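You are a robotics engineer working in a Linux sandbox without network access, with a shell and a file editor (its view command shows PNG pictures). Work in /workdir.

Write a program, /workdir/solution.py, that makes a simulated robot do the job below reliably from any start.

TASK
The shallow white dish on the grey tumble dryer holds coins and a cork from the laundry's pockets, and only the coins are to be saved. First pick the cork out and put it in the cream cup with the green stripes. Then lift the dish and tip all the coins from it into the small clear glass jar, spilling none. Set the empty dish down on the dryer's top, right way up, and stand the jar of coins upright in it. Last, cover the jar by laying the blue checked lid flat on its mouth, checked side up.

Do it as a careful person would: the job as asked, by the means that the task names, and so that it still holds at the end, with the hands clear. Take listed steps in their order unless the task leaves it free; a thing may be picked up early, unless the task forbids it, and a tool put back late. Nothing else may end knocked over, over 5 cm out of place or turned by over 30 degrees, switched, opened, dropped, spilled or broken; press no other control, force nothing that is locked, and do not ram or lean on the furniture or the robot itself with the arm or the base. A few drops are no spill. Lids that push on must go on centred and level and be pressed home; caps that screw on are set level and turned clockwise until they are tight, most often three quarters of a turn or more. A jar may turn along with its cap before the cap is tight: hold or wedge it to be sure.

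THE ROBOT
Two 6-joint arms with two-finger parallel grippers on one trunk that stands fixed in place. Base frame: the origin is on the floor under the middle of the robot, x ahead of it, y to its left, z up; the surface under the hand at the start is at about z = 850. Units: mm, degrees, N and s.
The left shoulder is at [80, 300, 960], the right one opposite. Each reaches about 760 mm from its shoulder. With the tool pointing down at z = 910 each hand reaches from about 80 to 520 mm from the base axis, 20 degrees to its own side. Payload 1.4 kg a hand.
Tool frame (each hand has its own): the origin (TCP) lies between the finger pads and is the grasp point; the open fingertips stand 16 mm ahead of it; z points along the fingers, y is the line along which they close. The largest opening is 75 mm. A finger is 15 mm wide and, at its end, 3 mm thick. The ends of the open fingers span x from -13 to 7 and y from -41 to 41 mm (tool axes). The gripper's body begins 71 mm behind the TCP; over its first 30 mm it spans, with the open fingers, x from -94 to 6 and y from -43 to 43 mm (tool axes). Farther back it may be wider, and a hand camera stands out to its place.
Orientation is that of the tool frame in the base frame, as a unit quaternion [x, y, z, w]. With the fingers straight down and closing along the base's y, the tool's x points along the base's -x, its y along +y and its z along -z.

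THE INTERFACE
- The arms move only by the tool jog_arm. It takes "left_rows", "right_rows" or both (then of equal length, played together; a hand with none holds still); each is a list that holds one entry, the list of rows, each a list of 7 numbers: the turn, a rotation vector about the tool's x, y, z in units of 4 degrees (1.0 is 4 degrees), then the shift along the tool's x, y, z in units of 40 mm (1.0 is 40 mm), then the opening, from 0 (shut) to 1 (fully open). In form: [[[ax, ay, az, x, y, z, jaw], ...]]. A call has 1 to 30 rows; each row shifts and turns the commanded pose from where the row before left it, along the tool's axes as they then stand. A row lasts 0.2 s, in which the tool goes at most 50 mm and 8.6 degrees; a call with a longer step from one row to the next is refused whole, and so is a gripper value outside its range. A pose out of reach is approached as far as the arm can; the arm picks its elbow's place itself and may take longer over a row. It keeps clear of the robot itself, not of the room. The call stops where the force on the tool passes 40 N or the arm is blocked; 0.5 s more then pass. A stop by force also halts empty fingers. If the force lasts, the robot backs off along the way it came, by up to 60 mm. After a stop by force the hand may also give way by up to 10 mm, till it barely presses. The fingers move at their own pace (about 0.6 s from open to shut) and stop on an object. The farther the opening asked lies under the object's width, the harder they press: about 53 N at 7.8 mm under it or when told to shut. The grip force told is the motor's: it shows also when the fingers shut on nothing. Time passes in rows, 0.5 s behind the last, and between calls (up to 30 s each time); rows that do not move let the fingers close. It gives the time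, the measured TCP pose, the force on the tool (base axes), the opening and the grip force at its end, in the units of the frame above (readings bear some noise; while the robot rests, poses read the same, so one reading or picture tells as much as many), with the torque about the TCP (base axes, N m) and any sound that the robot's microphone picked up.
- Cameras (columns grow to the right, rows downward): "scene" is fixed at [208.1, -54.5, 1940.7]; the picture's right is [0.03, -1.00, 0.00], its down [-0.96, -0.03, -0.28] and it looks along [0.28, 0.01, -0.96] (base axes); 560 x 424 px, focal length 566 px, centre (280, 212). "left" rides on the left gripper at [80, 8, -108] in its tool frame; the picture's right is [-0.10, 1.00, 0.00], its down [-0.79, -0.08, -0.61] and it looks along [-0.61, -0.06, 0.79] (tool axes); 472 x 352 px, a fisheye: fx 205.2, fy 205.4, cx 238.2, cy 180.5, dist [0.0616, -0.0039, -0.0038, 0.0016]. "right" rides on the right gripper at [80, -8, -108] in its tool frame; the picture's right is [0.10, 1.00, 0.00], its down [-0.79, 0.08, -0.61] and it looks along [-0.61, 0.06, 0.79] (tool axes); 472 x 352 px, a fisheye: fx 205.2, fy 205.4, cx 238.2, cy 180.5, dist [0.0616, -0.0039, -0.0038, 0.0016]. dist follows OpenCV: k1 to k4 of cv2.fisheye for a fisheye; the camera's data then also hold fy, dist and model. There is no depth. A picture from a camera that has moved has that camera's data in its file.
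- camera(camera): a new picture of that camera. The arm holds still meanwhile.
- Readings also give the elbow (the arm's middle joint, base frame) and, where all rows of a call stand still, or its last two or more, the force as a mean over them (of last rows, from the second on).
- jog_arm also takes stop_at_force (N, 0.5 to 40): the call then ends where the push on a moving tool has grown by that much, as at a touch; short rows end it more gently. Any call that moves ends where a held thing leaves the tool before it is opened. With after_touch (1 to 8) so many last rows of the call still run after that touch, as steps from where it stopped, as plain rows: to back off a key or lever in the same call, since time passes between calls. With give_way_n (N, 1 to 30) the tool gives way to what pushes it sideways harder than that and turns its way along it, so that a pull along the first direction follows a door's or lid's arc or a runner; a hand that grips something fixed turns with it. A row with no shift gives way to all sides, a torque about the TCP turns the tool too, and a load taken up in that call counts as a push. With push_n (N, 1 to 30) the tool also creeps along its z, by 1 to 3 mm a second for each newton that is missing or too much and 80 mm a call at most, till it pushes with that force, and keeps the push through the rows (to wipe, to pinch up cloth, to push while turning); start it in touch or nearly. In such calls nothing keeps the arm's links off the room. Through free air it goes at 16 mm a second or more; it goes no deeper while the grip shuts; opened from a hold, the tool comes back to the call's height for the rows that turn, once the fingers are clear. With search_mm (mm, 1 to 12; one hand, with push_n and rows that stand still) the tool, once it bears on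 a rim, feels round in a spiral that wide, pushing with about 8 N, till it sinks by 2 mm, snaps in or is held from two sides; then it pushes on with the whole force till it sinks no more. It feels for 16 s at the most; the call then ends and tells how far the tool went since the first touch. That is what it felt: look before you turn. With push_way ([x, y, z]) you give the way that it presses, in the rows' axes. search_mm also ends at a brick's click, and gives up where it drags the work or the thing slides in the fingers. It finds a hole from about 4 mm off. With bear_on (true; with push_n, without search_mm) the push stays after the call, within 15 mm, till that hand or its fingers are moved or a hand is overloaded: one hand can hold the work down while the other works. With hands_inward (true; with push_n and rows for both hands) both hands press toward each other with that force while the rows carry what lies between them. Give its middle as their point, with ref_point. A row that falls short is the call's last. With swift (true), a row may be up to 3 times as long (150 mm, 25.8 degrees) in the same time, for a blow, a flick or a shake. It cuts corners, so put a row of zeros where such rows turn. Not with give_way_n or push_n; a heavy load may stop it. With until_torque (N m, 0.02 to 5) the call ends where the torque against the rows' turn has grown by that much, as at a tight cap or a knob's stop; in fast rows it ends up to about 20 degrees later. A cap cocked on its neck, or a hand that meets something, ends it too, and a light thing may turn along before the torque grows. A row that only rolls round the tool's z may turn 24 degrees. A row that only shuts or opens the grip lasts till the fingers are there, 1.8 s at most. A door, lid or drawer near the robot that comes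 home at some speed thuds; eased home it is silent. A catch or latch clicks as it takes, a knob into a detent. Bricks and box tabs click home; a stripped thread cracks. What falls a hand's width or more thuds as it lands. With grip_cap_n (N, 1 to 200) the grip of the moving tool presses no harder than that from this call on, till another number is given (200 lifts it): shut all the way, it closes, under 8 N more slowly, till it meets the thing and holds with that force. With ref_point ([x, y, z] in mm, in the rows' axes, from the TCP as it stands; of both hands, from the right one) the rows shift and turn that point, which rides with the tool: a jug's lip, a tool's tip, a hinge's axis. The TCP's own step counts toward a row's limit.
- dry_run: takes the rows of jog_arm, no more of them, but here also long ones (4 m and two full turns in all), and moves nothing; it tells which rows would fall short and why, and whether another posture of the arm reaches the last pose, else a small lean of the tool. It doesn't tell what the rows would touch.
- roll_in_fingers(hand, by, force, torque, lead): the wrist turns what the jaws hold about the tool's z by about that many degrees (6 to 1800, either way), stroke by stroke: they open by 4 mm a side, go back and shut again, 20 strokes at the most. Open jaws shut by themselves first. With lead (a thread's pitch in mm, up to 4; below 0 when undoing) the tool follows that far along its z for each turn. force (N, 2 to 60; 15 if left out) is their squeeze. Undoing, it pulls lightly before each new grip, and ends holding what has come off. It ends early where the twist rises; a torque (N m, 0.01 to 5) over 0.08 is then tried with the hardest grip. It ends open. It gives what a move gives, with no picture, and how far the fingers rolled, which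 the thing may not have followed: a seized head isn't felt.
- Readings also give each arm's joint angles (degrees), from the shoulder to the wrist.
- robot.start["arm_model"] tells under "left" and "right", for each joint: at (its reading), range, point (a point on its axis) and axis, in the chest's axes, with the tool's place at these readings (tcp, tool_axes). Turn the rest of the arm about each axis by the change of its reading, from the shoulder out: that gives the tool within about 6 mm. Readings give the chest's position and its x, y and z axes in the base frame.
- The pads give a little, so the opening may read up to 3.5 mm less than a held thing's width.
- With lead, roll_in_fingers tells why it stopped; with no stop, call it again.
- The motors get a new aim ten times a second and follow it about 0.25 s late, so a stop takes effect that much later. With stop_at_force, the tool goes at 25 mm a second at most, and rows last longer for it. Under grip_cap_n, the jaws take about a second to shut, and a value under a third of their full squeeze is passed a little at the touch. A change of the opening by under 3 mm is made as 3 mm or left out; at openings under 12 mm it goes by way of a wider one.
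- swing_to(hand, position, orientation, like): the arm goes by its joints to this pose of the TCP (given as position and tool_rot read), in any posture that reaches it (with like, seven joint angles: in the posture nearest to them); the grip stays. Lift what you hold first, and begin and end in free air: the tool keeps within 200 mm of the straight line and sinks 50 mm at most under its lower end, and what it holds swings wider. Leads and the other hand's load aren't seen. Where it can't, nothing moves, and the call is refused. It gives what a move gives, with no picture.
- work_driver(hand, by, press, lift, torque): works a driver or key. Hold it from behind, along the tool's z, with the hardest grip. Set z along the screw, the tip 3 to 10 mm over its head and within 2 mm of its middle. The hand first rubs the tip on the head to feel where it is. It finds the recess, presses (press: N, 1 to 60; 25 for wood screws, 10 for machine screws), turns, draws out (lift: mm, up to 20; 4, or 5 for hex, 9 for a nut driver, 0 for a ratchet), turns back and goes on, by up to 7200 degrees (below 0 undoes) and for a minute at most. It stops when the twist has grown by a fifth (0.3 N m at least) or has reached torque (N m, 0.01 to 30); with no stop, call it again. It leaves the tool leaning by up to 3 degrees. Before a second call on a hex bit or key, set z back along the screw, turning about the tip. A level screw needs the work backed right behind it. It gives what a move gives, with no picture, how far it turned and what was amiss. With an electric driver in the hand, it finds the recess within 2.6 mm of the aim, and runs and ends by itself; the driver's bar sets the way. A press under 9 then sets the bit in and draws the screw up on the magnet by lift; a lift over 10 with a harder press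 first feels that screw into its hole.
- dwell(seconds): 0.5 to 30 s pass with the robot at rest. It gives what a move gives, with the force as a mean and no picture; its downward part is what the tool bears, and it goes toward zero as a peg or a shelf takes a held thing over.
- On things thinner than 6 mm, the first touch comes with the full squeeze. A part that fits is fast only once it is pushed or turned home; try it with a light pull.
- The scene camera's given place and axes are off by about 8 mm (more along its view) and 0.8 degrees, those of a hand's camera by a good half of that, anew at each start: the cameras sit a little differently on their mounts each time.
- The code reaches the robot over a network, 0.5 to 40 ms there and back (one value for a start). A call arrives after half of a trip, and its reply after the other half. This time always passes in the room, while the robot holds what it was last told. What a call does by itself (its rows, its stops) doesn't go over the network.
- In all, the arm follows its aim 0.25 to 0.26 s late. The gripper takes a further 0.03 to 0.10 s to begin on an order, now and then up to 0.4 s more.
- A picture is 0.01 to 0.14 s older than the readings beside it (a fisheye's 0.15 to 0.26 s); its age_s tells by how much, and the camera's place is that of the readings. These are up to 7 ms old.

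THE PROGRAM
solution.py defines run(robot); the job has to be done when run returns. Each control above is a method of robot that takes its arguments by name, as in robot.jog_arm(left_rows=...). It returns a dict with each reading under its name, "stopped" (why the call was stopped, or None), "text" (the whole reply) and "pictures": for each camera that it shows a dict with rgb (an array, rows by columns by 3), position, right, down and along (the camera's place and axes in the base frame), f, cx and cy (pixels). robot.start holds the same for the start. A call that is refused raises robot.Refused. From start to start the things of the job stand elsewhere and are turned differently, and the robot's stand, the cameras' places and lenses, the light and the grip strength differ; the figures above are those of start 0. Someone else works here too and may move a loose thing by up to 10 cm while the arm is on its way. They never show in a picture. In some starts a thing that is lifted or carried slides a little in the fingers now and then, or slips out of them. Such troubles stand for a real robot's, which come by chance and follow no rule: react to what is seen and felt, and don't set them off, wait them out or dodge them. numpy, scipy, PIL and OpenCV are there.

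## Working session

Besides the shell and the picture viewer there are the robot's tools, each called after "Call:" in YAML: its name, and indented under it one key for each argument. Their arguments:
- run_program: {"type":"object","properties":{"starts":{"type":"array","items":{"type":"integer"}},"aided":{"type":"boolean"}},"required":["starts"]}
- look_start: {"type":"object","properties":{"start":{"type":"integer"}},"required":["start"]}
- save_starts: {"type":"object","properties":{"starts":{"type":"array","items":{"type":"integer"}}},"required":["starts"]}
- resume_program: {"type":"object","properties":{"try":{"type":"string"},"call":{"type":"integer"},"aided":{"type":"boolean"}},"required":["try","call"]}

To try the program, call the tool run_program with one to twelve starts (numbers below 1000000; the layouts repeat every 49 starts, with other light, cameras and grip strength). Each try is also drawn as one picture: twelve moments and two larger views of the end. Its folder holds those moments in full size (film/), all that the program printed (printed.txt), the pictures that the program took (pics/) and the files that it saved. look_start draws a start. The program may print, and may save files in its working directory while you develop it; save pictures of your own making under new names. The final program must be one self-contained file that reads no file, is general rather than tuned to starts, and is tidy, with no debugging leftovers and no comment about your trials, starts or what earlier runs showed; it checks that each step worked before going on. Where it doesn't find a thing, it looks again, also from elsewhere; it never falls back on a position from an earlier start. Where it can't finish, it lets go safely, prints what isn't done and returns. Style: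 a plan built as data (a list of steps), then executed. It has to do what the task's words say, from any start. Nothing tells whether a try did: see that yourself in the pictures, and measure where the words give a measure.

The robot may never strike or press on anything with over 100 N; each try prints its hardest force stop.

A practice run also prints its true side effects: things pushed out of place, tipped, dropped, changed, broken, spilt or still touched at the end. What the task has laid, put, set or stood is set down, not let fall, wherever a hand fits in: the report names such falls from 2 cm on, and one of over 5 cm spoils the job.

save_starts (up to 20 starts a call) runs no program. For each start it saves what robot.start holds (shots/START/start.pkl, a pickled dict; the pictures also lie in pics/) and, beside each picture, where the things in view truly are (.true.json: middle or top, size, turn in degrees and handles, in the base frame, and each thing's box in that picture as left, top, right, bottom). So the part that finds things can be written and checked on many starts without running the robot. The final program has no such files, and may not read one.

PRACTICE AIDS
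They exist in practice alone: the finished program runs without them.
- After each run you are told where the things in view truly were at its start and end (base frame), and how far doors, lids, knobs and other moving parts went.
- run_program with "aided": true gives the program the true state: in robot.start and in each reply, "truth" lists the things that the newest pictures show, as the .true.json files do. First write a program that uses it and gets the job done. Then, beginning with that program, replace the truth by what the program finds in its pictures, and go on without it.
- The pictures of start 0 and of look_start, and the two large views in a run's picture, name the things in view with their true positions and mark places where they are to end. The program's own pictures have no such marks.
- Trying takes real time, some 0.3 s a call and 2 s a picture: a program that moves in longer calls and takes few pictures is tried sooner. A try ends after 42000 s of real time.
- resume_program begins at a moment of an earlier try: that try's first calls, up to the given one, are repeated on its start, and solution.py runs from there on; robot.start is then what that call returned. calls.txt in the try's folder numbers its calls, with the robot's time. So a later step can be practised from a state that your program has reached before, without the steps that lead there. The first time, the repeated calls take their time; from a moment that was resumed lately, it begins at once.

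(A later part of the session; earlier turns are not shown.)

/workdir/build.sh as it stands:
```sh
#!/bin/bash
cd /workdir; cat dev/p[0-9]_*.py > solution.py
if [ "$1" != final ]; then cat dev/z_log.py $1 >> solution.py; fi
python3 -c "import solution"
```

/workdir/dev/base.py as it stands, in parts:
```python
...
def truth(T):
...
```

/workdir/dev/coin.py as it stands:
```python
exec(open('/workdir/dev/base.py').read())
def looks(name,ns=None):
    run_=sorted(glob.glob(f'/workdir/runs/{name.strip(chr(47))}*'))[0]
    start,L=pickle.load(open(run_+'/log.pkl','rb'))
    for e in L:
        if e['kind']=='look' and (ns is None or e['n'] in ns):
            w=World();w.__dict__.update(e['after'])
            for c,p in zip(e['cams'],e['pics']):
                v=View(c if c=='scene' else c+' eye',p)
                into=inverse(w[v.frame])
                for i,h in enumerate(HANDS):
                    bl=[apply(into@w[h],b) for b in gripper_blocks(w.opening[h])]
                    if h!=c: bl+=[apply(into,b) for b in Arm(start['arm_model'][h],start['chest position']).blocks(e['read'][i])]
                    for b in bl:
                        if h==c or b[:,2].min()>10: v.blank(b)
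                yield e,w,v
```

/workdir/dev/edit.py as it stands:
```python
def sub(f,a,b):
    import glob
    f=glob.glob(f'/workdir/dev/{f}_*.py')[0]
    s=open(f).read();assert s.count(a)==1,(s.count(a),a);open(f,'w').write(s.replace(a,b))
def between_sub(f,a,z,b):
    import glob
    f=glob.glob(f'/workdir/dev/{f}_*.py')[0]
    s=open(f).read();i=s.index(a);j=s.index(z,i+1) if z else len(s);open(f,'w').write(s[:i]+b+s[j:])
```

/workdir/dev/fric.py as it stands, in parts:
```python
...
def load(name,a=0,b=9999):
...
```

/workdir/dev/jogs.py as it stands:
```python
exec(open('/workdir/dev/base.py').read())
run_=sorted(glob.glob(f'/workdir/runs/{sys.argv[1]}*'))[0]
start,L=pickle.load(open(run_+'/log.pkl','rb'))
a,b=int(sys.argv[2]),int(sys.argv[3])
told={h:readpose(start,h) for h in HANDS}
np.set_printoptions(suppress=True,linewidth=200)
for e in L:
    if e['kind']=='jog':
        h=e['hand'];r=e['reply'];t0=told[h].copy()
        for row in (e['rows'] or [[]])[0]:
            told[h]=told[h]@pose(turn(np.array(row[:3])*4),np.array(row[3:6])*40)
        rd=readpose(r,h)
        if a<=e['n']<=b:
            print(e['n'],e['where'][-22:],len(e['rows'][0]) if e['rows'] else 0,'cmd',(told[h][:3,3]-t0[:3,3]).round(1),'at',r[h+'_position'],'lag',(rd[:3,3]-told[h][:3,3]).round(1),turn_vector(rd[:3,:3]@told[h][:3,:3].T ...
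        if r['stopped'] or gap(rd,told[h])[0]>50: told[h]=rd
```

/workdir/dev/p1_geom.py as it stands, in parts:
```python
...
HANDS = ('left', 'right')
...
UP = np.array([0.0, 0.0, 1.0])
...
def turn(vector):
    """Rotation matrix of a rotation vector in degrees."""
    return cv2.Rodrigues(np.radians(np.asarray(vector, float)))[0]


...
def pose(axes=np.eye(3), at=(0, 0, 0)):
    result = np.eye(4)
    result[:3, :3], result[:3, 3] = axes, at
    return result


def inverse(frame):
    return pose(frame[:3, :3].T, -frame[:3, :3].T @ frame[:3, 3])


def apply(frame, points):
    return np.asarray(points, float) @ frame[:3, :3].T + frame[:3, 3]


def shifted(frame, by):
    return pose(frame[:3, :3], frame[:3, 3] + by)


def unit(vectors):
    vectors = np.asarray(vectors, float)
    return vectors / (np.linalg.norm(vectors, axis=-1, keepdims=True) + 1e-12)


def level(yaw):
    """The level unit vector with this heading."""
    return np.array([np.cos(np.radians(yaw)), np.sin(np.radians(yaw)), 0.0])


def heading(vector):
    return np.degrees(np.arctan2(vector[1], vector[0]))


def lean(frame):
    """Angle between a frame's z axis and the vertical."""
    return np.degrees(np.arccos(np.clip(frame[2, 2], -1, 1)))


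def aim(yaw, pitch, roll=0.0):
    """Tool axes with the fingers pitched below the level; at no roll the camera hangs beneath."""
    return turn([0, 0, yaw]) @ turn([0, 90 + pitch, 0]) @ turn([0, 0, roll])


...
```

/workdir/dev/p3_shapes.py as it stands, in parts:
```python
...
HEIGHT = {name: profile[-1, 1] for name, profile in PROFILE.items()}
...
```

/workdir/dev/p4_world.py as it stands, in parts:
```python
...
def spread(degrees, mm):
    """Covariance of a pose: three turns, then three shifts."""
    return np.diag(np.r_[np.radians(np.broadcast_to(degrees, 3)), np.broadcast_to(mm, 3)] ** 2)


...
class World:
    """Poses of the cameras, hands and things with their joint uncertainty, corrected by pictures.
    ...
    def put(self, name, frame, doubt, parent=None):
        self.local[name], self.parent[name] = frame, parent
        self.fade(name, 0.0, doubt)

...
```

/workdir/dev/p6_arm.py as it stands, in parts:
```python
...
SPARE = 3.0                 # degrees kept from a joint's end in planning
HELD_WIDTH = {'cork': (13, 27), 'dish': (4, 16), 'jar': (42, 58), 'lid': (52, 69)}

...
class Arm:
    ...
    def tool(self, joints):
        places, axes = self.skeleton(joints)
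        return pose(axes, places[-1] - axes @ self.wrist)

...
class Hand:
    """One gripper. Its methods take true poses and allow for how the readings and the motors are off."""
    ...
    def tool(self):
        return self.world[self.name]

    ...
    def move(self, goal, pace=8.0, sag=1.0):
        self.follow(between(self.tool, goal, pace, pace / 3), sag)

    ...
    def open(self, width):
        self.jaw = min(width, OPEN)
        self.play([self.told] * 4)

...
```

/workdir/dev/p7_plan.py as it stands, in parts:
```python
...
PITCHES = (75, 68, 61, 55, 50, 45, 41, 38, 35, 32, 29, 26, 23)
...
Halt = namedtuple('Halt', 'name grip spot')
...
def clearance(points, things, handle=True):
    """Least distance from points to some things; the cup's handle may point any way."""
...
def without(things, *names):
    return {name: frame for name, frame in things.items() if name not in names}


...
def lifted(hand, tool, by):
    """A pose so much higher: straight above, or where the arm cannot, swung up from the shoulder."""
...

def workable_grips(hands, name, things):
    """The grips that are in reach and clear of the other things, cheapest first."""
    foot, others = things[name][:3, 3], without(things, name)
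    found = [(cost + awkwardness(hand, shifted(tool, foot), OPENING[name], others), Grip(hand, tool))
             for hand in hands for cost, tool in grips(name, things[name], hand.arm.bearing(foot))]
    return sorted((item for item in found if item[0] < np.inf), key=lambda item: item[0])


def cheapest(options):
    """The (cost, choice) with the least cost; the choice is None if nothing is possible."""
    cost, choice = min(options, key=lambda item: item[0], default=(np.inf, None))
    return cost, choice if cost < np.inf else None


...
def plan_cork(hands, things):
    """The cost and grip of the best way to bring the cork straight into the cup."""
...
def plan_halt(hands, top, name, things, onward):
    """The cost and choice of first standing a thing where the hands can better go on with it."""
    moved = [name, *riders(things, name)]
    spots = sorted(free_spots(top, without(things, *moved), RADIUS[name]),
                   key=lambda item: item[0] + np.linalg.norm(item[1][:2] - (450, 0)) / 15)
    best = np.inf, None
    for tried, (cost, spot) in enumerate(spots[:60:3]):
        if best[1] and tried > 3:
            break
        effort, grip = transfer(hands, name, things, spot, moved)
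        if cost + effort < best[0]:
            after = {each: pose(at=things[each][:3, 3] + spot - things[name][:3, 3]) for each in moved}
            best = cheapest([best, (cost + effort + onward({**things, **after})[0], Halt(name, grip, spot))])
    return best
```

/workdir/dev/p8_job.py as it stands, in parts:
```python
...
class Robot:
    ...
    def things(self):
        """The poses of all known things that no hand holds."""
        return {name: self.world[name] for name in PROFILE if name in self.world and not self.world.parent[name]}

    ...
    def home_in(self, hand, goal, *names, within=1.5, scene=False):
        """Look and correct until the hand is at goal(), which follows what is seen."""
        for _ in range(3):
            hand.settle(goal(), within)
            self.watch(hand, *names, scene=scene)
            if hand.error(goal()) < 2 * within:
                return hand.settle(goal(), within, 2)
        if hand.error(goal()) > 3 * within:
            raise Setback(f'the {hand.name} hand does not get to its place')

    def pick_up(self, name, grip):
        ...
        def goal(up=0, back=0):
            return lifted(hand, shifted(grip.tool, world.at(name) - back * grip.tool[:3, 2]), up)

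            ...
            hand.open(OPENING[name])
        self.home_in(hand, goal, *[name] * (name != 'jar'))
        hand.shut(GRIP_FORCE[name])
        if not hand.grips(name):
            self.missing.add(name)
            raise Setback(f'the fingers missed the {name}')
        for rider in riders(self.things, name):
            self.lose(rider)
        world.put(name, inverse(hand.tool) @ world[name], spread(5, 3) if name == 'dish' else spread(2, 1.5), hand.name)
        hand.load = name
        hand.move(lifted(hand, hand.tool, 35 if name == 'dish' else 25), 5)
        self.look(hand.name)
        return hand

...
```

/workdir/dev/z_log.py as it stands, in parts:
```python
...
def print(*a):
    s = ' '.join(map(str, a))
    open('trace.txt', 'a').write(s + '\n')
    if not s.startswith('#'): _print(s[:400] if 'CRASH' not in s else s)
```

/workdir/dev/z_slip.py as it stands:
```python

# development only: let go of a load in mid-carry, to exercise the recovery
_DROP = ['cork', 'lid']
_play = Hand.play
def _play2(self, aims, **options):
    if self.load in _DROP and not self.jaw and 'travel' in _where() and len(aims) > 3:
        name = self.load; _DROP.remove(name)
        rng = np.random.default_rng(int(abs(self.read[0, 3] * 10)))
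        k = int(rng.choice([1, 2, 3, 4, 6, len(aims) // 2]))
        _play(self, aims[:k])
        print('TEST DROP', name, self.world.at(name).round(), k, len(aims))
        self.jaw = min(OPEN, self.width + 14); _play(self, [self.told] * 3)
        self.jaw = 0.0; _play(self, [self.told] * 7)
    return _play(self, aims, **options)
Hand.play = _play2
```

```bash
cd /workdir && cut -c1-230 runs/028_start59/trace.txt | sed -n 8,40p; echo; grep -n -B6 -A8 '#229' runs/028_start66/trace.txt | cut -c1-230 | head -30; python3 dev/jogs.py 028_start66 220 232 j; cat dev/multi.py; cat dev/base.py
```

```text
TEST DROP cork [ 583. -139.  939.] 6 23
  !! setback #45 move_cork>travel: ('the cork slipped out of the fingers',)
Setback: the cork slipped out of the fingers.
#52 67.6s move_cork>cork_in_cup s:dish1.00 s:cup1.00 s:lid1.00 s:jar1.00 dish[ 11 -10  -1] jar[ 12 -10   0] lid[ 12 -11   0]
#53 67.6s move_cork>survey>take_stock s:dish1.00 s:cup1.00 s:lid1.00 s:cork0.83 s:jar1.00 cork[12 -9 -5] dish[ 11 -10  -1] jar[ 12 -10   0] lid[ 13 -12   0]
#56 86.8s move_cork>take>pick_up l:dish0.95 l:cork0.64 l:jar0.49 | dp [ 6.6 -6.2 -2.4] dr [ 0.6  1.6 -1.7] w 38.2 cork[ 14 -11  -4] dish[11 -9 -1] jar[ 12 -10  -1] lid[ 13 -11   0]
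#57 86.8s move_cork>take>pick_up>take_stock s:dish1.00 s:cup1.00 s:lid1.00 s:cork0.85 s:jar1.00 cork[12 -9 -4] dish[11 -9 -1] jar[ 12 -10  -1] lid[ 13 -12   0]
#60 90.0s move_cork>take>pick_up>home_in l:dish0.98 l:cork0.76 l:jar0.91 | dp [ 6.2 -8.1 -4.3] dr [ 0.1  1.6 -1.9] w 38.2 cork[ 14 -11  -4] dish[11 -9 -1] jar[ 12 -10  -1] lid[ 13 -12   0]
#70 98.5s move_cork>take>pick_up>home_in l:dish0.98 l:cork0.80 l:jar0.66 | dp [ 5.8 -7.4 -4.5] dr [ 0.2  1.4 -1.6] w 25.2 cork[ 15 -11  -4] dish[ 11 -10  -1] jar[ 12 -10  -1] lid[ 13 -12   0]
#78 106.3s move_cork>take>pick_up l:dish0.93 l:jar0.77 | dp [ 5.9 -7.5 -5. ] dr [ 0.1  1.4 -1.7] w 10.4 dish[12 -9  0]t7/6 jar[ 12 -10  -1] lid[ 13 -12   0]
#82 113.0s move_cork>take>stand>put_down l:dish0.88 s:dish1.00 l:cup0.81 s:cup1.00 l:lid0.96 s:jar0.99 | dp [ 7.1 -9.1 -2. ] dr [ 0.6  1.1 -2.1] w 10.4 dish[ 11 -11   0]t2/2 jar[ 12 -10  -1] lid[ 12 -11  -1]
#83 113.0s move_cork>take>stand>put_down>take_stock s:dish0.98 s:cup1.00 s:jar1.00 dish[ 10 -11   0]t2/2 jar[ 12 -10  -1] lid[ 11 -11  -1]
#86 115.3s move_cork>take>stand>put_down>home_in l:dish0.87 l:cup0.76 l:lid0.94 | dp [ 6.8 -9.1 -1.6] dr [ 0.7  1.  -2.1] w 10.4 dish[ 11 -11   0]t0/2 jar[ 12 -10  -1] lid[ 11 -11  -1]
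#89 117.8s move_cork>take>stand>put_down l:dish0.90 l:cup0.81 l:lid0.95 | dp [ 7.1 -8.3 -1.3] dr [ 0.6  0.8 -2.3] w 10.4 dish[ 10 -10   0]t0/1 jar[ 12 -10  -1] lid[ 11 -11  -1]
#97 126.6s move_cork>take>stand>put_down l:dish1.00 l:cup0.88 l:lid1.00 | dp [ 6.  -8.4 -1.8] dr [ 0.4  1.  -2.4] w 22.7 dish[  9 -12  -1] jar[ 11 -10  -1] lid[ 10 -12  -1]
#98 126.6s move_cork>take>survey>take_stock s:dish1.00 s:cup1.00 s:jar1.00 dish[  9 -11  -1] jar[ 11 -10  -1] lid[ 10 -11  -1]
  !! setback #98 move_cork>take: ('no hand can bring the cork to its place',)
Setback: no hand can bring the cork to its place.
#103 137.3s move_cork>survey>take_stock s:dish1.00 s:cup1.00 s:cork0.90 s:jar1.00 cork[ 10 -11   0] dish[  9 -11  -1] jar[ 11 -10  -1] lid[ 10 -11  -1]
#108 155.8s move_cork>take>pick_up r:dish1.00 r:cup0.73 r:cork0.89 r:jar0.65 | dp [ 9.3 -9.6 -1.6] dr [ 2.6 -1.   3.7] w 38.2 cork[  9 -12   0] dish[  9 -11  -1] jar[ 10 -10  -1] lid[  9 -11  -1]
#109 155.8s move_cork>take>pick_up>take_stock s:dish1.00 s:cup1.00 s:lid0.96 s:cork0.90 s:jar1.00 cork[ 10 -11   0] dish[  9 -10  -1] jar[ 10 -10  -1] lid[ 10 -11  -1]
#112 159.4s move_cork>take>pick_up>home_in r:dish1.00 r:cup0.49 r:lid0.84 r:cork0.83 r:jar0.52 | dp [  9.7 -10.2  -2.1] dr [ 2.7 -0.7  3.6] w 38.2 cork[  9 -12   0] dish[  9 -11   0] jar[ 10 -10  -1] lid[  9 -11  -1]
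#118 164.9s move_cork>take>pick_up>home_in r:dish0.90 r:cup0.56 r:lid1.00 r:cork0.78 | dp [ 10.  -11.3  -1.9] dr [ 2.7 -0.7  3.5] w 24.8 cork[ 11 -12   0] dish[ 11 -10   0] jar[ 10 -10  -1] lid[  9 -11  -1]
#124 171.8s move_cork>take>pick_up r:lid1.00 r:jar0.68 r:dish0.91 r:cup0.62 | dp [ 8.3 -9.  -4.5] dr [ 2.5 -1.2  3.7] w 11.2 dish[ 9 -9 -1]t6/5 jar[ 10 -10  -1] lid[  8 -10  -1]
#128 179.4s move_cork>take>stand>put_down r:dish0.83 s:dish1.00 r:cup0.61 s:cup1.00 s:lid0.89 s:jar1.00 | dp [ 9.6 -8.4 -0.2] dr [ 1.1 -1.   4.2] w 11.2 dish[ 9 -8 -2]t1/1 jar[ 10 -10  -1] lid[  9 -10   0]
#129 179.4s move_cork>take>stand>put_down>take_stock s:dish1.00 s:cup1.00 s:lid0.93 s:jar1.00 dish[ 9 -8 -1]t1/1 jar[ 10 -10  -1] lid[  9 -10   0]
#132 182.0s move_cork>take>stand>put_down>home_in r:dish0.73 r:cup0.55 | dp [ 9.6 -8.4  0.8] dr [ 1.1 -1.2  4.1] w 10.8 dish[ 8 -8 -1]t1/1 jar[ 10 -10  -1] lid[  9 -10   0]
#135 184.2s move_cork>take>stand>put_down r:dish0.84 r:cup0.50 | dp [ 9.5 -8.4  1.2] dr [ 1.1 -1.1  4.2] w 10.8 dish[ 8 -7 -1]t0/1 jar[ 10 -10  -1] lid[  9 -10   0]
#144 193.7s move_cork>take>stand>put_down r:dish1.00 r:cup0.65 | dp [ 8.  -7.4  3.6] dr [ 1.2 -1.6  4.3] w 22.7 dish[ 7 -8 -1] jar[10 -9 -1] lid[  9 -10   0]
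#145 193.7s move_cork>take>survey>take_stock s:dish1.00 s:cup1.00 s:lid0.96 s:jar1.00 dish[ 8 -8 -1] jar[ 9 -9 -1] lid[  9 -10   0]
  !! setback #145 move_cork>take: ('no hand can bring the cork to its place',)
Setback: no hand can bring the cork to its place.
#150 203.4s move_cork>survey>take_stock s:dish1.00 s:cup1.00 s:lid0.96 s:cork0.88 s:jar1.00 cork[ 9 -8  0] dish[ 8 -8 -1] jar[ 9 -9 -1] lid[  9 -10   0]

53-#207 239.3s coins_in_jar l:dish0.83 s:dish1.00 s:cup1.00 l:lid1.00 s:lid1.00 l:jar0.65 s:jar0.81 | dp [-7.9 11.4 -3.6] dr [-1.1  0.8 -2. ] w 10.4 dish[-8 12  1]t4/4 jar[-7 12 -1] lid[-8 11  0]
54-#208 239.3s set_dish_down>take_stock s:dish1.00 s:cup0.99 s:lid1.00 s:jar0.81 dish[-8 12  1]t4/4 jar[-7 12 -1] lid[-8 11  0]
55-#213 253.7s set_dish_down>set_aside>put_down l:dish0.82 s:dish1.00 s:cup1.00 s:lid1.00 s:jar0.74 | dp [-3.5 18.5 -7.6] dr [-2.2  0.2 -2.4] w 10.4 dish[-7 13  7]t2/3 jar[-7 11 -1] lid[-7 10  0]
56-#214 253.7s set_dish_down>set_aside>put_down>take_stock s:dish1.00 s:cup1.00 s:lid1.00 s:jar0.80 dish[-7 12  6]t3/3 jar[-7 11 -1] lid[-7 10  0]
57-#219 257.5s set_dish_down>set_aside>put_down>home_in l:dish0.94 | dp [-3.4 18.3 -8.4] dr [-2.7  0.2 -2.3] w 10.4 dish[-9 11  7]t0/3 jar[-7 11 -1] lid[-7 10  0]
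58-#222 259.8s set_dish_down>set_aside>put_down l:dish0.90 | dp [-3.3 18.3 -8.4] dr [-2.7  0.2 -2.3] w 10.4 dish[-10  12   7]t0/2 jar[-7 11 -1] lid[-7 10  0]
59:  !! #229 set_dish_down>set_aside>put_down>open ["left hand out of reach, approached as far as the arm can: row 1 (row 1: the arm can't take that pose from this posture; short by 0.0 mm and 3.0 degrees)"]
60:  !! setback #229 set_dish_down>set_aside>put_down>open: ('the left arm fell short',)
61-Setback: the left arm fell short.
62-#236 275.6s set_dish_down>take_stock s:cup1.00 s:lid1.00 s:jar0.85 jar[-7 11 -1] lid[-7 10  0]
63-#237 275.6s dish_stands>survey>take_stock s:dish1.00 s:cup1.00 s:lid1.00 s:jar0.82 dish[-7 12 -1] jar[-7 11 -1] lid[-7 10  0]
64-#238 275.6s stack>survey>take_stock s:dish1.00 s:cup1.00 s:lid1.00 s:jar0.83 dish[-7 11 -1] jar[-7 11 -1] lid[-7 10  0]
65-#243 288.9s stack>take>pick_up r:cup0.76 r:lid0.92 r:jar0.75 | dp [-4.9  1.3 -9.3] dr [ 0.5  4.2 -3.1] w 75.0 dish[-7 11 -1] jar[-7 11 -1] lid[-7 10  0]
66-#244 288.9s stack>take>pick_up>take_stock s:dish1.00 s:cup0.91 s:lid1.00 dish[-7 11 -1] jar[-7 11 -1] lid[-7 10  0]
67-#249 293.7s stack>take>pick_up>home_in r:cup0.81 r:lid0.95 r:jar0.70 | dp [ -4.4   1.  -10.4] dr [ 0.6  4.5 -3. ] w 75.0 dish[-7 11 -1] jar[-6 11 -1] lid[-7 10  0]
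68-#254 298.2s stack>take>pick_up>home_in r:lid0.98 r:jar0.55 | dp [-4.4 -0.3 -9.9] dr [ 0.6  4.2 -3. ] w 75.0 dish[-7 11 -1] jar[-6 11 -1] lid[-7 10  0]
220 et_aside>put_down>move 5 cmd [ -0.2   0.5 -18.3] at [401.8, -160.3, 884.7] lag [-2.3  3.2 -5.4] [1.7 0.9 0.5] F [ 1. -0.  2.] w 10.4 [ 48.  36. 105. -18.  86.  81.]
221 ide>put_down>move>rest 1 cmd [0. 0. 0.] at [401.4, -160.6, 884.7] lag [-2.7  2.9 -5.4] [1.7 0.9 0.3] F [ 2. -1.  0.] w 10.4 [ 48.  36. 105. -18.  86.  81.]
223 et_aside>put_down>move 4 cmd [ 1.6  0.1 -9.2] at [404.6, -163.4, 883.5] lag [-1.1  0.   2.6] [ 0.6 -0.1  0.3] F [-1.  0.  2.] w 10.4 [ 48.  37. 105. -20.  86.  81.]
224 ide>put_down>move>rest 1 cmd [0. 0. 0.] at [405.0, -163.7, 883.4] lag [-0.7 -0.3  2.5] [ 0.4 -0.1  0.3] F [-2.  1.  2.] w 10.4 [ 48.  37. 105. -20.  86.  81.]
225 et_aside>put_down>move 3 cmd [-2.7  3.7 -9.4] at [405.4, -163.1, 883.3] lag [ 2.4 -3.4 11.8] [-1.3 -1.2  0.3] F [ 1. -1.  1.] w 10.4 [ 48.  37. 105. -20.  86.  81.]
226 ide>put_down>move>rest 1 cmd [0. 0. 0.] at [405.2, -163.4, 883.1] lag [ 2.2 -3.7 11.6] [-1.2 -1.1  0.1] F [-1.  1.  2.] w 10.4 [ 48.  37. 105. -20.  86.  81.]
227 et_aside>put_down>move 3 cmd [-2.2  2.7 -7.9] at [404.2, -163.8, 882.8] lag [ 3.4 -6.8 19.2] [-2.6 -1.7 -0.2] F [ 1. -0.  2.] w 10.4 [ 48.  37. 105. -20.  86.  81.]
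228 ide>put_down>move>rest 1 cmd [0. 0. 0.] at [404.2, -163.8, 882.8] lag [ 3.4 -6.8 19.2] [-2.6 -1.7 -0.2] F [0. 0. 3.] w 10.4 [ 48.  37. 105. -20.  86.  81.]
229 et_aside>put_down>open 4 cmd [0. 0. 0.] at [405.1, -164.8, 885.2] lag [ 4.3 -7.8 21.6] [-3.2 -2.  -0.3] F [0. 0. 0.] w 22.4 [ 48.  37. 105. -21.  86.  81.]
230 recover 5 cmd [0. 0. 0.] at [405.1, -164.8, 885.1] lag [ 4.3 -7.8 21.5] [-3.2 -2.  -0.3] F [-0.  0. -0.] w 22.4 [ 48.  37. 105. -21.  86.  81.]
231 recover>open 4 cmd [0. 0. 0.] at [406.0, -167.1, 889.9] lag [  5.2 -10.1  26.3] [-4.1 -2.7 -0.3] F [ 1. -1.  1.] w 34.2 [ 48.  37. 105. -22.  86.  81.]
232 recover>move 6 cmd [-12.7  16.6  25. ] at [389.1, -146.3, 890.1] lag [ 1.  -5.9  1.5] [-3.8 -2.3 -0.1] F [ 5. -6. -3.] w 34.2 [ 48.  33. 114. -27.  86.  81.]
exec(open('/workdir/dev/coin.py').read())
# usage: multi.py size cols RUN:n:thing[:s] ...
size,cols=int(sys.argv[1]),int(sys.argv[2]);ims=[]
for a in sys.argv[3:]:
    r,n,name,*sc=a.split(':')
    for e,w,v in looks(r,[int(n)]):
        if (v.frame=='scene')!=bool(sc): continue
        p=e['pics'][[c=='scene' for c in e['cams']].index(bool(sc))]
        if name in w:
            P=w.pixels(v,name,thing_points(name));u=(P.min(0)+P.max(0))/2;h=min(200,max(25,np.ptp(P,axis=0).max()*.8))
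        else: u=np.array(v.centre);h=230
        k=size/2/h;M=np.array([[k,0,size/2-k*u[0]],[0,k,size/2-k*u[1]]])
        im=cv2.warpAffine(np.asarray(p['rgb']),M,(size,size),flags=cv2.INTER_CUBIC)
        if name in w:
            for q in w.expected(v,name)[1]: cv2.circle(im,np.int32(np.clip(M@(*q,1),-99,999)),1,(255,0,255),-1)
            print(a,'share',round(w.expected(v,name)[3],2),[(x[1],round(x[2],2)) for x in e['seen']])
        cv2.putText(im,a[4:].replace('start',''),(2,14),0,.5,(255,0,0),1);ims.append(im)
sheet(ims,cols)
import glob,pickle,json,sys,time
for f in sorted(glob.glob('/workdir/dev/p[0-9]_*.py')): exec(compile(open(f).read(),f,'exec'))
NAMES={'trinket dish':'dish','yoghurt jar':'jar','spare jam lid':'lid','cork':'cork','rinsed cider cup':'cup'}
def truth(T):
    o={}
    for t in T:
        n=NAMES.get(t['name'])
        if n:
            c=np.array([*t['centre'][:2],t['foot_top_z'][0]])
            if n=='cup': c-=12*level(t['yaw'])
            o[n]=c
    return o
def readpose(r,h): return pose(Rotation.from_quat(r[h+'_tool_rot']).as_matrix(),r[h+'_position'])
def campose(p):
    u,_,v=np.linalg.svd(np.array([p['right'],p['down'],p['along']]).T);return pose(u@v,p['position'])
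def show(rgb,view,world,sight,s=2):
    im=cv2.resize(rgb,None,fx=s,fy=s,interpolation=cv2.INTER_CUBIC)
    ok={x.name for x in sight if x.view is view}
    for n in PROFILE:
        if n in world:
            for u in world.expected(view,n)[1]: cv2.circle(im,np.int32(np.clip((u+.5)*s,-999,9999)),1,(0,255,0) if n in ok else (255,0,0),-1)
    return im
def sheet(ims,cols,path='/tmp/m.png'):
    H=max(i.shape[0] for i in ims);W=max(i.shape[1] for i in ims)
    o=np.zeros((H*((len(ims)+cols-1)//cols),W*cols,3),np.uint8)
    for k,i in enumerate(ims): o[k//cols*H:k//cols*H+i.shape[0],k%cols*W:k%cols*W+i.shape[1]]=i
    cv2.imwrite(path,o[...,::-1])
```

```bash
cd /workdir && grep -H "out of reach" runs/*/trace.txt runs/*/printed.txt | cut -c1-260 | awk '!s[substr($0,index($0,":"))]++' | head -20; cat dev/t_plan.py | head -30; python3 - <<'EOF'
import pickle
st=pickle.load(open('/workdir/shots/0/start.pkl','rb'))
print(st['arm_model']['left']['range'])
EOF
```

```text
runs/016_start26/trace.txt:  !! #83 tip_coins None ["right hand out of reach, approached as far as the arm can: row 5 (row 5: the arm can't take that pose from this posture; short by 4.0 mm and 1.0 degrees)"]
runs/018_start12/trace.txt:  !! #88 tip_coins>travel ['right hand out of reach, approached as far as the arm can: row 21 (row 21: the arm would meet the other arm; short by 14.0 mm and 1.0 degrees)']
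runs/018_start12/trace.txt:  !! #96 tip_coins>travel ['right hand out of reach, approached as far as the arm can: row 2 (row 2: the arm would meet the other arm; short by 12.0 mm and 0.0 degrees)']
runs/018_start12/trace.txt:  !! #104 tip_coins>travel ['right hand out of reach, approached as far as the arm can: row 2 (row 2: the arm would meet the other arm; short by 13.0 mm and 0.0 degrees)']
runs/018_start12/trace.txt:  !! #112 tip_coins>travel ['right hand out of reach, approached as far as the arm can: row 2 (row 2: the arm would meet the other arm; short by 13.0 mm and 0.0 degrees)']
runs/018_start12/trace.txt:  !! #120 tip_coins>travel ['right hand out of reach, approached as far as the arm can: row 2 (row 2: the arm would meet the other arm; short by 13.0 mm and 0.0 degrees)']
runs/018_start12/trace.txt:  !! #128 tip_coins>travel ['right hand out of reach, approached as far as the arm can: row 2 (row 2: the arm would meet the other arm; short by 13.0 mm and 0.0 degrees)']
runs/028_start66/trace.txt:  !! #229 set_dish_down>set_aside>put_down>open ["left hand out of reach, approached as far as the arm can: row 1 (row 1: the arm can't take that pose from this posture; short by 0.0 mm and 3.0 degrees)"]
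exec(open('/workdir/dev/base.py').read())
class Rb: pass
def pit(T): return int(round(np.degrees(np.arcsin(-T[2,2]))))
def cork(H,th):
    c,g=plan_cork(H,th)
    if not g: return c,'NONE'
    tool=into_cup(g.hand,inverse(g.tool),th)[1];pts=apply(tool@inverse(g.tool),thing_points('cork'))
    return c,f'{g.hand.name[0]} {c:.0f} p{pit(g.tool)}>{pit(tool)} r{tool[2,1]:.1f} fall {pts[:,2].min()-5:.0f}/{pts[:,2].mean()-25:.0f} off {np.linalg.norm(pts.mean(0)[:2]):.0f}'
for s in map(int,sys.argv[1:]) if sys.argv[1:] else range(30):
    r=Rb();r.start=pickle.load(open(f'shots/{s}/start.pkl','rb'));TT=json.load(open(f'shots/{s}/pics/000_scene.true.json'))['things']
    th={n:pose(at=c) for n,c in truth(TT).items()};W=World();H=[Hand(h,r,W) for h in HANDS];t=time.time()
    c=np.array([x for x in TT if 'top' in x][0]['top'][:2]);top=np.array([c-(275,290),c+(275,290)])
    c,o=cork(H,th);o=f'{s} cork '+o
    if c>50:
        c2,h=plan_halt(H,top,'cork',th,partial(plan_cork,H));o+=f' HALT {c2:.0f} '
        if h: o+=f'{h[0].hand.name[0]} {h[1][:2].round()} '+cork(H,{**th,'cork':pose(at=h[1])})[1]
    th=without(th,'cork');o+=f' ({time.time()-t:.1f})'
    co=np.array([5,-15,0]);c,g=plan_pour(H,th,co)
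    if g:
        p=best_pour(g.hand,inverse(g.tool),th,co)[1];o+=f' | pour {g.hand.name[0]} {c:.0f} lip {p.lip-heading(g.tool[:3,2]):.0f} ({p.lip:.0f}) head {p.heading:.0f}'
    else: o+=' | pour NONE'
    print(o,round(time.time()-t,1),flush=True)
[[-148.0, 173.0], [-88.0, 118.0], [0.0, 0.0], [2.0, 175.0], [-88.0, 88.0], [2.0, 178.0], [-118.0, 118.0]]
```

```bash
cd /workdir && cat dev/jogs.py; python3 dev/jogs.py 018_start12 85 100 j; python3 dev/jogs.py 028_start66 232 242 j
```

```text
exec(open('/workdir/dev/base.py').read())
run_=sorted(glob.glob(f'/workdir/runs/{sys.argv[1]}*'))[0]
start,L=pickle.load(open(run_+'/log.pkl','rb'))
a,b=int(sys.argv[2]),int(sys.argv[3])
told={h:readpose(start,h) for h in HANDS}
np.set_printoptions(suppress=True,linewidth=200)
for e in L:
    if e['kind']=='jog':
        h=e['hand'];r=e['reply'];t0=told[h].copy()
        for row in (e['rows'] or [[]])[0]:
            told[h]=told[h]@pose(turn(np.array(row[:3])*4),np.array(row[3:6])*40)
        rd=readpose(r,h)
        if a<=e['n']<=b:
            print(e['n'],e['where'][-22:],len(e['rows'][0]) if e['rows'] else 0,'cmd',(told[h][:3,3]-t0[:3,3]).round(1),'at',r[h+'_position'],'lag',(rd[:3,3]-told[h][:3,3]).round(1),turn_vector(rd[:3,:3]@told[h][:3,:3].T).round(1),'F',np.round(r[h+'_wrist_force']),'w',r[h+'_grip_width'],*( [np.delete(np.round(r[h+'_joint angles']),2)] if len(sys.argv)>4 else []))
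        if r['stopped'] or gap(rd,told[h])[0]>50: told[h]=rd
88 tip_coins>travel 23 cmd [-235.   151.3   47. ] at [250.1, 233.3, 971.9] lag [ 28.4 -11.9   4.4] [-2.   1.9  0.2] F [ 0. -7. -2.] w 10.0 [ 83.  49.  52.  44. 127. -41.]
89 recover 5 cmd [0. 0. 0.] at [250.0, 233.3, 971.9] lag [ 28.3 -11.9   4.4] [-2.   1.9  0.2] F [-0. -4. -2.] w 10.0 [ 83.  49.  52.  44. 127. -41.]
90 recover>move 1 cmd [ 0.  0. -0.] at [250.0, 233.4, 971.9] lag [ 28.3 -11.8   4.4] [-2.   1.9  0.2] F [ 0. -4. -1.] w 10.0 [ 83.  49.  52.  44. 127. -41.]
91 >look>grow_doubts>rest 1 cmd [0. 0. 0.] at [250.0, 233.4, 971.9] lag [ 28.3 -11.8   4.4] [-2.   1.9  0.2] F [-0. -4. -1.] w 10.0 [ 83.  49.  52.  44. 127. -41.]
96 tip_coins>travel 5 cmd [-35.2   8.9 -12.7] at [249.9, 233.3, 971.9] lag [ 63.4 -20.8  17.1] [-2.3  1.5  0.9] F [ 1. -8. -2.] w 10.0 [ 83.  49.  52.  44. 127. -41.]
97 recover 5 cmd [0. 0. 0.] at [249.9, 233.4, 971.9] lag [0.  0.1 0. ] [0. 0. 0.] F [ 1. -8. -3.] w 10.0 [ 83.  49.  52.  44. 127. -41.]
98 recover>move 1 cmd [0. 0. 0.] at [250.0, 233.4, 971.9] lag [ 0.1  0.1 -0. ] [-0.  0. -0.] F [-1. -8. -2.] w 10.0 [ 83.  49.  52.  44. 127. -41.]
99 >look>grow_doubts>rest 1 cmd [0. 0. 0.] at [250.0, 233.4, 971.9] lag [ 0.1  0.1 -0. ] [-0.  0. -0.] F [ 0. -7. -2.] w 10.0 [ 83.  49.  52.  44. 127. -41.]
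232 recover>move 6 cmd [-12.7  16.6  25. ] at [389.1, -146.3, 890.1] lag [ 1.  -5.9  1.5] [-3.8 -2.3 -0.1] F [ 5. -6. -3.] w 34.2 [ 48.  33. 114. -27.  86.  81.]
233 recover>move>rest 1 cmd [0. 0. 0.] at [389.0, -146.3, 889.8] lag [ 0.9 -5.9  1.2] [-3.6 -2.2 -0.1] F [ 3. -4. -2.] w 34.2 [ 48.  33. 114. -27.  86.  81.]
234 recover>move 9 cmd [ 3.7 -4.9 54.5] at [387.4, -142.8, 932.6] lag [ -4.4   2.5 -10.4] [-2.  -0.8  0. ] F [ 1.  0. -3.] w 34.4 [ 48.  26. 110. -16.  86.  81.]
235 recover>move>rest 1 cmd [0. 0. 0.] at [387.4, -142.7, 932.4] lag [ -4.4   2.6 -10.6] [-2.  -0.8  0. ] F [-1.  0. -3.] w 34.4 [ 48.  26. 110. -16.  86.  81.]
239 ke>pick_up>park>travel 28 cmd [-82.3 658.4  81.5] at [310.7, 518.6, 991.2] lag [  1.2   5.5 -33.4] [-2.7 -2.  -0.3] F [3. 2. 1.] w 34.4 [-41.  -1. 105.  50.  90.  -1.]
240 ck_up>park>travel>rest 1 cmd [0. 0. 0.] at [310.7, 518.6, 991.2] lag [  1.2   5.5 -33.4] [-2.7 -2.  -0.3] F [2. 1. 2.] w 34.4 [-41.  -1. 105.  50.  90.  -1.]
241 ck>take>pick_up>travel 20 cmd [163.  507.1 -40.5] at [475.1, -3.4, 964.6] lag [0.  1.5 5.7] [ 0.7 -0.6 -0.3] F [-9. -6. -5.] w 75.0 [36. 48. 40. 70. 90.  1.]
242 ke>pick_up>travel>rest 1 cmd [0. 0. 0.] at [475.2, -3.6, 964.7] lag [0.1 1.3 5.8] [ 0.7 -0.6 -0.3] F [-6. -6. -3.] w 75.0 [36. 48. 40. 70. 90.  1.]
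```

```bash
cd /workdir && python3 - <<'EOF'
exec(open('dev/edit.py').read())
sub('p8','''        for _ in range(3):
            if hand.tool[2, 3] > goal()[2, 3] + 2:
                hand.move(lifted(hand, goal(), -1), 3)
''','''        height = np.inf
        while goal()[2, 3] + 2 < hand.tool[2, 3] < height - 1:
            height = hand.tool[2, 3]
            hand.move(lifted(hand, goal(), -1), 3)
''')
EOF
cat > dev/t_lying.py <<'EOF'
exec(open('/workdir/dev/base.py').read())
class Rb: pass
rng=np.random.default_rng(1);res=[]
for s in range(30):
    r=Rb();r.start=pickle.load(open(f'shots/{s}/start.pkl','rb'));TT=json.load(open(f'shots/{s}/pics/000_scene.true.json'))['things']
    th={n:pose(at=c) for n,c in truth(TT).items()};W=World();H=[Hand(h,r,W) for h in HANDS]
    c=np.array([x for x in TT if 'top' in x][0]['top'][:2]);top=np.array([c-(275,290),c+(275,290)])
    o=f'{s} dish {th["dish"][:2,3].round()}'
    for where in ('dish','top'):
        t=time.time();b=rng.uniform(0,360)
        if where=='dish': mid=th['dish'][:3,3]+rng.choice([10,21,21])*level(b)+19*UP;yaw=b+90+rng.normal(0,15)
        else:
            while 1:
                b=rng.uniform(0,360);mid=th['dish'][:3,3]+rng.uniform(70,130)*level(b)+11.4*UP;yaw=rng.uniform(0,360)
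                if clearance(mid[None],without(th,'cork'))>15 and (mid[:2]>top[0]+15).all() and (mid[:2]<top[1]-15).all(): break
        ax=aim(yaw,0);T={**th,'cork':pose(ax,mid-ax[:,2]*19)}
        cost,g=plan_cork(H,T);o+=f' | {where} {cost:.0f} n{len(workable_grips(H,"cork",T))}'
        if cost>60:
            c2,h=plan_halt(H,top,'cork',T,partial(plan_cork,H));o+=f' halt {c2:.0f}';cost=min(cost,c2)
        o+=f' ({time.time()-t:.1f})';res.append((where,cost<np.inf))
    print(o,flush=True)
print(Counter(res))
EOF
OMP_NUM_THREADS=1 python3 dev/t_lying.py | tail -31
```

```text
0 dish [ 550. -254.] | dish inf n0 halt inf (0.1) | top 61 n6 halt inf (2.6)
1 dish [ 680. -170.] | dish inf n0 halt inf (0.1) | top inf n0 halt inf (0.1)
2 dish [ 738. -220.] | dish inf n0 halt inf (0.1) | top inf n0 halt inf (0.1)
3 dish [592. -70.] | dish inf n0 halt inf (0.1) | top inf n0 halt inf (0.1)
4 dish [ 517. -170.] | dish inf n0 halt inf (0.1) | top 46 n3 (0.9)
5 dish [ 691. -170.] | dish 108 n1 halt inf (0.4) | top inf n0 halt inf (0.1)
6 dish [ 477. -120.] | dish inf n0 halt inf (0.1) | top 28 n8 (1.2)
7 dish [ 571. -120.] | dish inf n0 halt inf (0.1) | top inf n0 halt inf (0.1)
8 dish [ 550. -165.] | dish inf n0 halt inf (0.1) | top 39 n2 (0.5)
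9 dish [ 667. -170.] | dish inf n0 halt inf (0.1) | top 89 n3 halt inf (1.1)
10 dish [ 550. -161.] | dish inf n0 halt inf (0.1) | top 119 n1 halt inf (0.4)
11 dish [ 472. -170.] | dish inf n0 halt inf (0.1) | top 24 n4 (0.5)
12 dish [500. 110.] | dish inf n0 halt inf (0.1) | top 50 n2 (0.7)
13 dish [ 459. -220.] | dish inf n0 halt inf (0.1) | top 60 n1 (0.6)
14 dish [ 453. -220.] | dish inf n0 halt inf (0.1) | top inf n0 halt inf (0.1)
15 dish [ 583. -220.] | dish inf n0 halt inf (0.1) | top 28 n6 (1.9)
16 dish [ 650. -170.] | dish inf n0 halt inf (0.1) | top inf n0 halt inf (0.1)
17 dish [ 515. -220.] | dish inf n0 halt inf (0.1) | top inf n0 halt inf (0.1)
18 dish [ 554. -170.] | dish inf n0 halt inf (0.1) | top 37 n2 (0.6)
19 dish [ 475. -220.] | dish inf n0 halt inf (0.1) | top 41 n5 (1.1)
20 dish [ 585. -170.] | dish inf n0 halt inf (0.1) | top 33 n2 (0.4)
21 dish [ 482. -220.] | dish inf n0 halt inf (0.1) | top inf n0 halt inf (0.1)
22 dish [ 593. -170.] | dish inf n0 halt inf (0.1) | top inf n0 halt inf (0.1)
23 dish [693. -70.] | dish inf n0 halt inf (0.2) | top inf n0 halt inf (0.1)
24 dish [ 593. -220.] | dish inf n0 halt inf (0.1) | top 107 n1 halt inf (0.4)
25 dish [ 631. -220.] | dish inf n0 halt inf (0.1) | top 139 n1 halt inf (0.4)
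26 dish [ 676. -170.] | dish inf n0 halt inf (0.1) | top inf n0 halt inf (0.1)
27 dish [627. -70.] | dish inf n0 halt inf (0.1) | top inf n0 halt inf (0.1)
28 dish [ 665. -220.] | dish inf n0 halt inf (0.1) | top inf n0 halt inf (0.1)
29 dish [ 558. -270.] | dish inf n0 halt inf (0.1) | top inf n0 halt inf (0.1)
Counter({('dish', False): 29, ('top', np.True_): 15, ('top', False): 15, ('dish', np.True_): 1})
```

```bash
cd /workdir && python3 - <<'EOF'
exec(open('dev/edit.py').read())
between_sub('p7','''        for pitch, way in itertools.product((90, 80''','''    else:
        for pitch, swerve''','''        skews = {0: 0, 20: 6, 35: 14, 78: 18, 90: 10}
        for pitch, skew, side, end, aside in itertools.product((90, 82, *PITCHES[::2]), skews, (1, -1), (0, 180), (0, -8, 8)):
            if (skew or side > 0) and (skew < 45 or not aside):
                axes = aim(heading(frame[:3, 2]) + end + side * skew, pitch)
                yield (abs(pitch - 65) / 10 + skews[skew] + abs(aside),
                       pose(axes, frame[:3, 2] * HEIGHT[name] / 2 - axes @ (2, aside, 10)))
''')
EOF
OMP_NUM_THREADS=1 python3 dev/t_lying.py | tail -31
```

```text
0 dish [ 550. -254.] | dish 84 n9 halt inf (5.4) | top 50 n127 (3.1)
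1 dish [ 680. -170.] | dish inf n2 halt inf (1.6) | top inf n23 halt 114 (14.6)
2 dish [ 738. -220.] | dish 123 n6 halt inf (2.7) | top 119 n11 halt inf (3.7)
3 dish [592. -70.] | dish 75 n53 halt inf (5.7) | top inf n0 halt inf (1.0)
4 dish [ 517. -170.] | dish 50 n16 (2.4) | top 43 n30 (1.5)
5 dish [ 691. -170.] | dish 97 n12 halt inf (3.7) | top inf n0 halt inf (0.9)
6 dish [ 477. -120.] | dish 60 n6 halt inf (3.1) | top 23 n117 (1.5)
7 dish [ 571. -120.] | dish 96 n13 halt inf (6.6) | top 79 n30 halt inf (6.1)
8 dish [ 550. -165.] | dish 65 n5 halt inf (3.6) | top 33 n39 (1.2)
9 dish [ 667. -170.] | dish 114 n7 halt inf (3.3) | top 89 n51 halt inf (4.4)
10 dish [ 550. -161.] | dish 66 n3 halt inf (2.2) | top 111 n18 halt inf (3.6)
11 dish [ 472. -170.] | dish 37 n119 (1.7) | top 20 n57 (1.1)
12 dish [500. 110.] | dish 60 n4 halt inf (2.7) | top 35 n56 (1.3)
13 dish [ 459. -220.] | dish 67 n3 halt inf (2.7) | top 50 n50 (4.3)
14 dish [ 453. -220.] | dish 58 n8 (2.1) | top 53 n39 (4.1)
15 dish [ 583. -220.] | dish 60 n9 halt 62 (4.4) | top 24 n157 (2.5)
16 dish [ 650. -170.] | dish 54 n28 (1.6) | top 72 n3 halt inf (1.8)
17 dish [ 515. -220.] | dish 63 n6 halt inf (4.4) | top 61 n33 halt inf (7.9)
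18 dish [ 554. -170.] | dish 66 n12 halt inf (4.5) | top 33 n42 (1.4)
19 dish [ 475. -220.] | dish 61 n16 halt inf (8.5) | top 35 n54 (1.1)
20 dish [ 585. -170.] | dish inf n0 halt inf (1.5) | top 35 n26 (1.1)
21 dish [ 482. -220.] | dish 75 n6 halt inf (3.6) | top 47 n75 (4.4)
22 dish [ 593. -170.] | dish inf n0 halt inf (1.5) | top 72 n8 halt inf (3.8)
23 dish [693. -70.] | dish inf n0 halt inf (1.7) | top 149 n2 halt inf (2.1)
24 dish [ 593. -220.] | dish 113 n39 halt inf (4.2) | top 104 n61 halt inf (5.7)
25 dish [ 631. -220.] | dish 141 n4 halt inf (2.4) | top 78 n46 halt 80 (15.2)
26 dish [ 676. -170.] | dish inf n0 halt inf (1.2) | top inf n0 halt inf (1.0)
27 dish [627. -70.] | dish 123 n5 halt inf (2.4) | top inf n3 halt inf (1.3)
28 dish [ 665. -220.] | dish 61 n26 halt 71 (14.9) | top 56 n46 (2.6)
29 dish [ 558. -270.] | dish 131 n5 halt inf (2.9) | top 102 n27 halt inf (4.3)
Counter({('top', np.True_): 26, ('dish', np.True_): 25, ('dish', False): 5, ('top', False): 4})
```

```bash
cd /workdir && python3 - <<'EOF'
exec(open('dev/edit.py').read())
between_sub('p7','''        skews = {0: 0, 20''','''    else:
        for pitch, swerve''','''        for pitch, yaw, aside in itertools.product((90, 82, *PITCHES[::2]), range(0, 360, 15), (0, -8, 8)):
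            skew, axes = abs((yaw + 90) % 180 - 90), aim(heading(frame[:3, 2]) + yaw, pitch)
            if skew <= 30 or (skew >= 75 and not aside):
                cost = abs(pitch - 65) / 10 + min(skew / 2.5, 100 - skew) + abs(aside)
                yield cost, pose(axes, frame[:3, 2] * HEIGHT[name] / 2 - axes @ (2, aside, 10))
''')
sub('p7','''def workable_grips(''','''def squared(held):
    """A lying cork's pose in the hand, once the pads have turned it square to them and centred it."""
    middle = HEIGHT['cork'] / 2 * UP
    axis = unit(held[:3, 2] * ((0, 1, 0) if abs(held[1, 2]) > 0.8 else (1, 0, 1)))
    axes = turn(np.degrees(np.cross(held[:3, 2], axis))) @ held[:3, :3]
    return pose(axes, apply(held, middle) * (1, 0, 1) - axes @ middle)


def workable_grips(''')
sub('p7','''            after = {each: pose(at=things[each][:3, 3] + spot - things[name][:3, 3]) for each in moved}
            best = cheapest([best, (cost + effort + onward({**things, **after})[0], Halt(name, grip, spot))])
''','''            carried = {each: shifted(things[each], spot - things[name][:3, 3]) for each in moved}
            rest = onward({**things, **carried, name: pose(at=spot)})[0]
            best = cheapest([best, (cost + effort + rest, Halt(name, grip, spot))])
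''')
sub('p6',"'cork': (13, 27)","'cork': (13, 42)")
sub('p8','''        world.put(name, inverse(hand.tool) @ world[name], spread(5, 3) if name == 'dish' else spread(2, 1.5), hand.name)
''','''        held, lying = inverse(hand.tool) @ world[name], lean(world[name]) > 45
        doubt = spread(5, 3) if lying or name == 'dish' else spread(2, 1.5)
        world.put(name, squared(held) if lying else held, doubt, hand.name)
''')
EOF
OMP_NUM_THREADS=1 python3 dev/t_lying.py | tail -1
sed -i "s/^_DROP = .*/_DROP = ['cork', 'dish', 'jar']/; s/k = int(rng.choice(.*/k = int(rng.choice([5, 6, 7, 9] if name == 'cork' else [1, 2, 3, 4, len(aims) \/\/ 2]))/" dev/z_slip.py && ./build.sh dev/z_slip.py
```

```text
Counter({('top', np.True_): 26, ('dish', np.True_): 25, ('dish', False): 5, ('top', False): 4})
```

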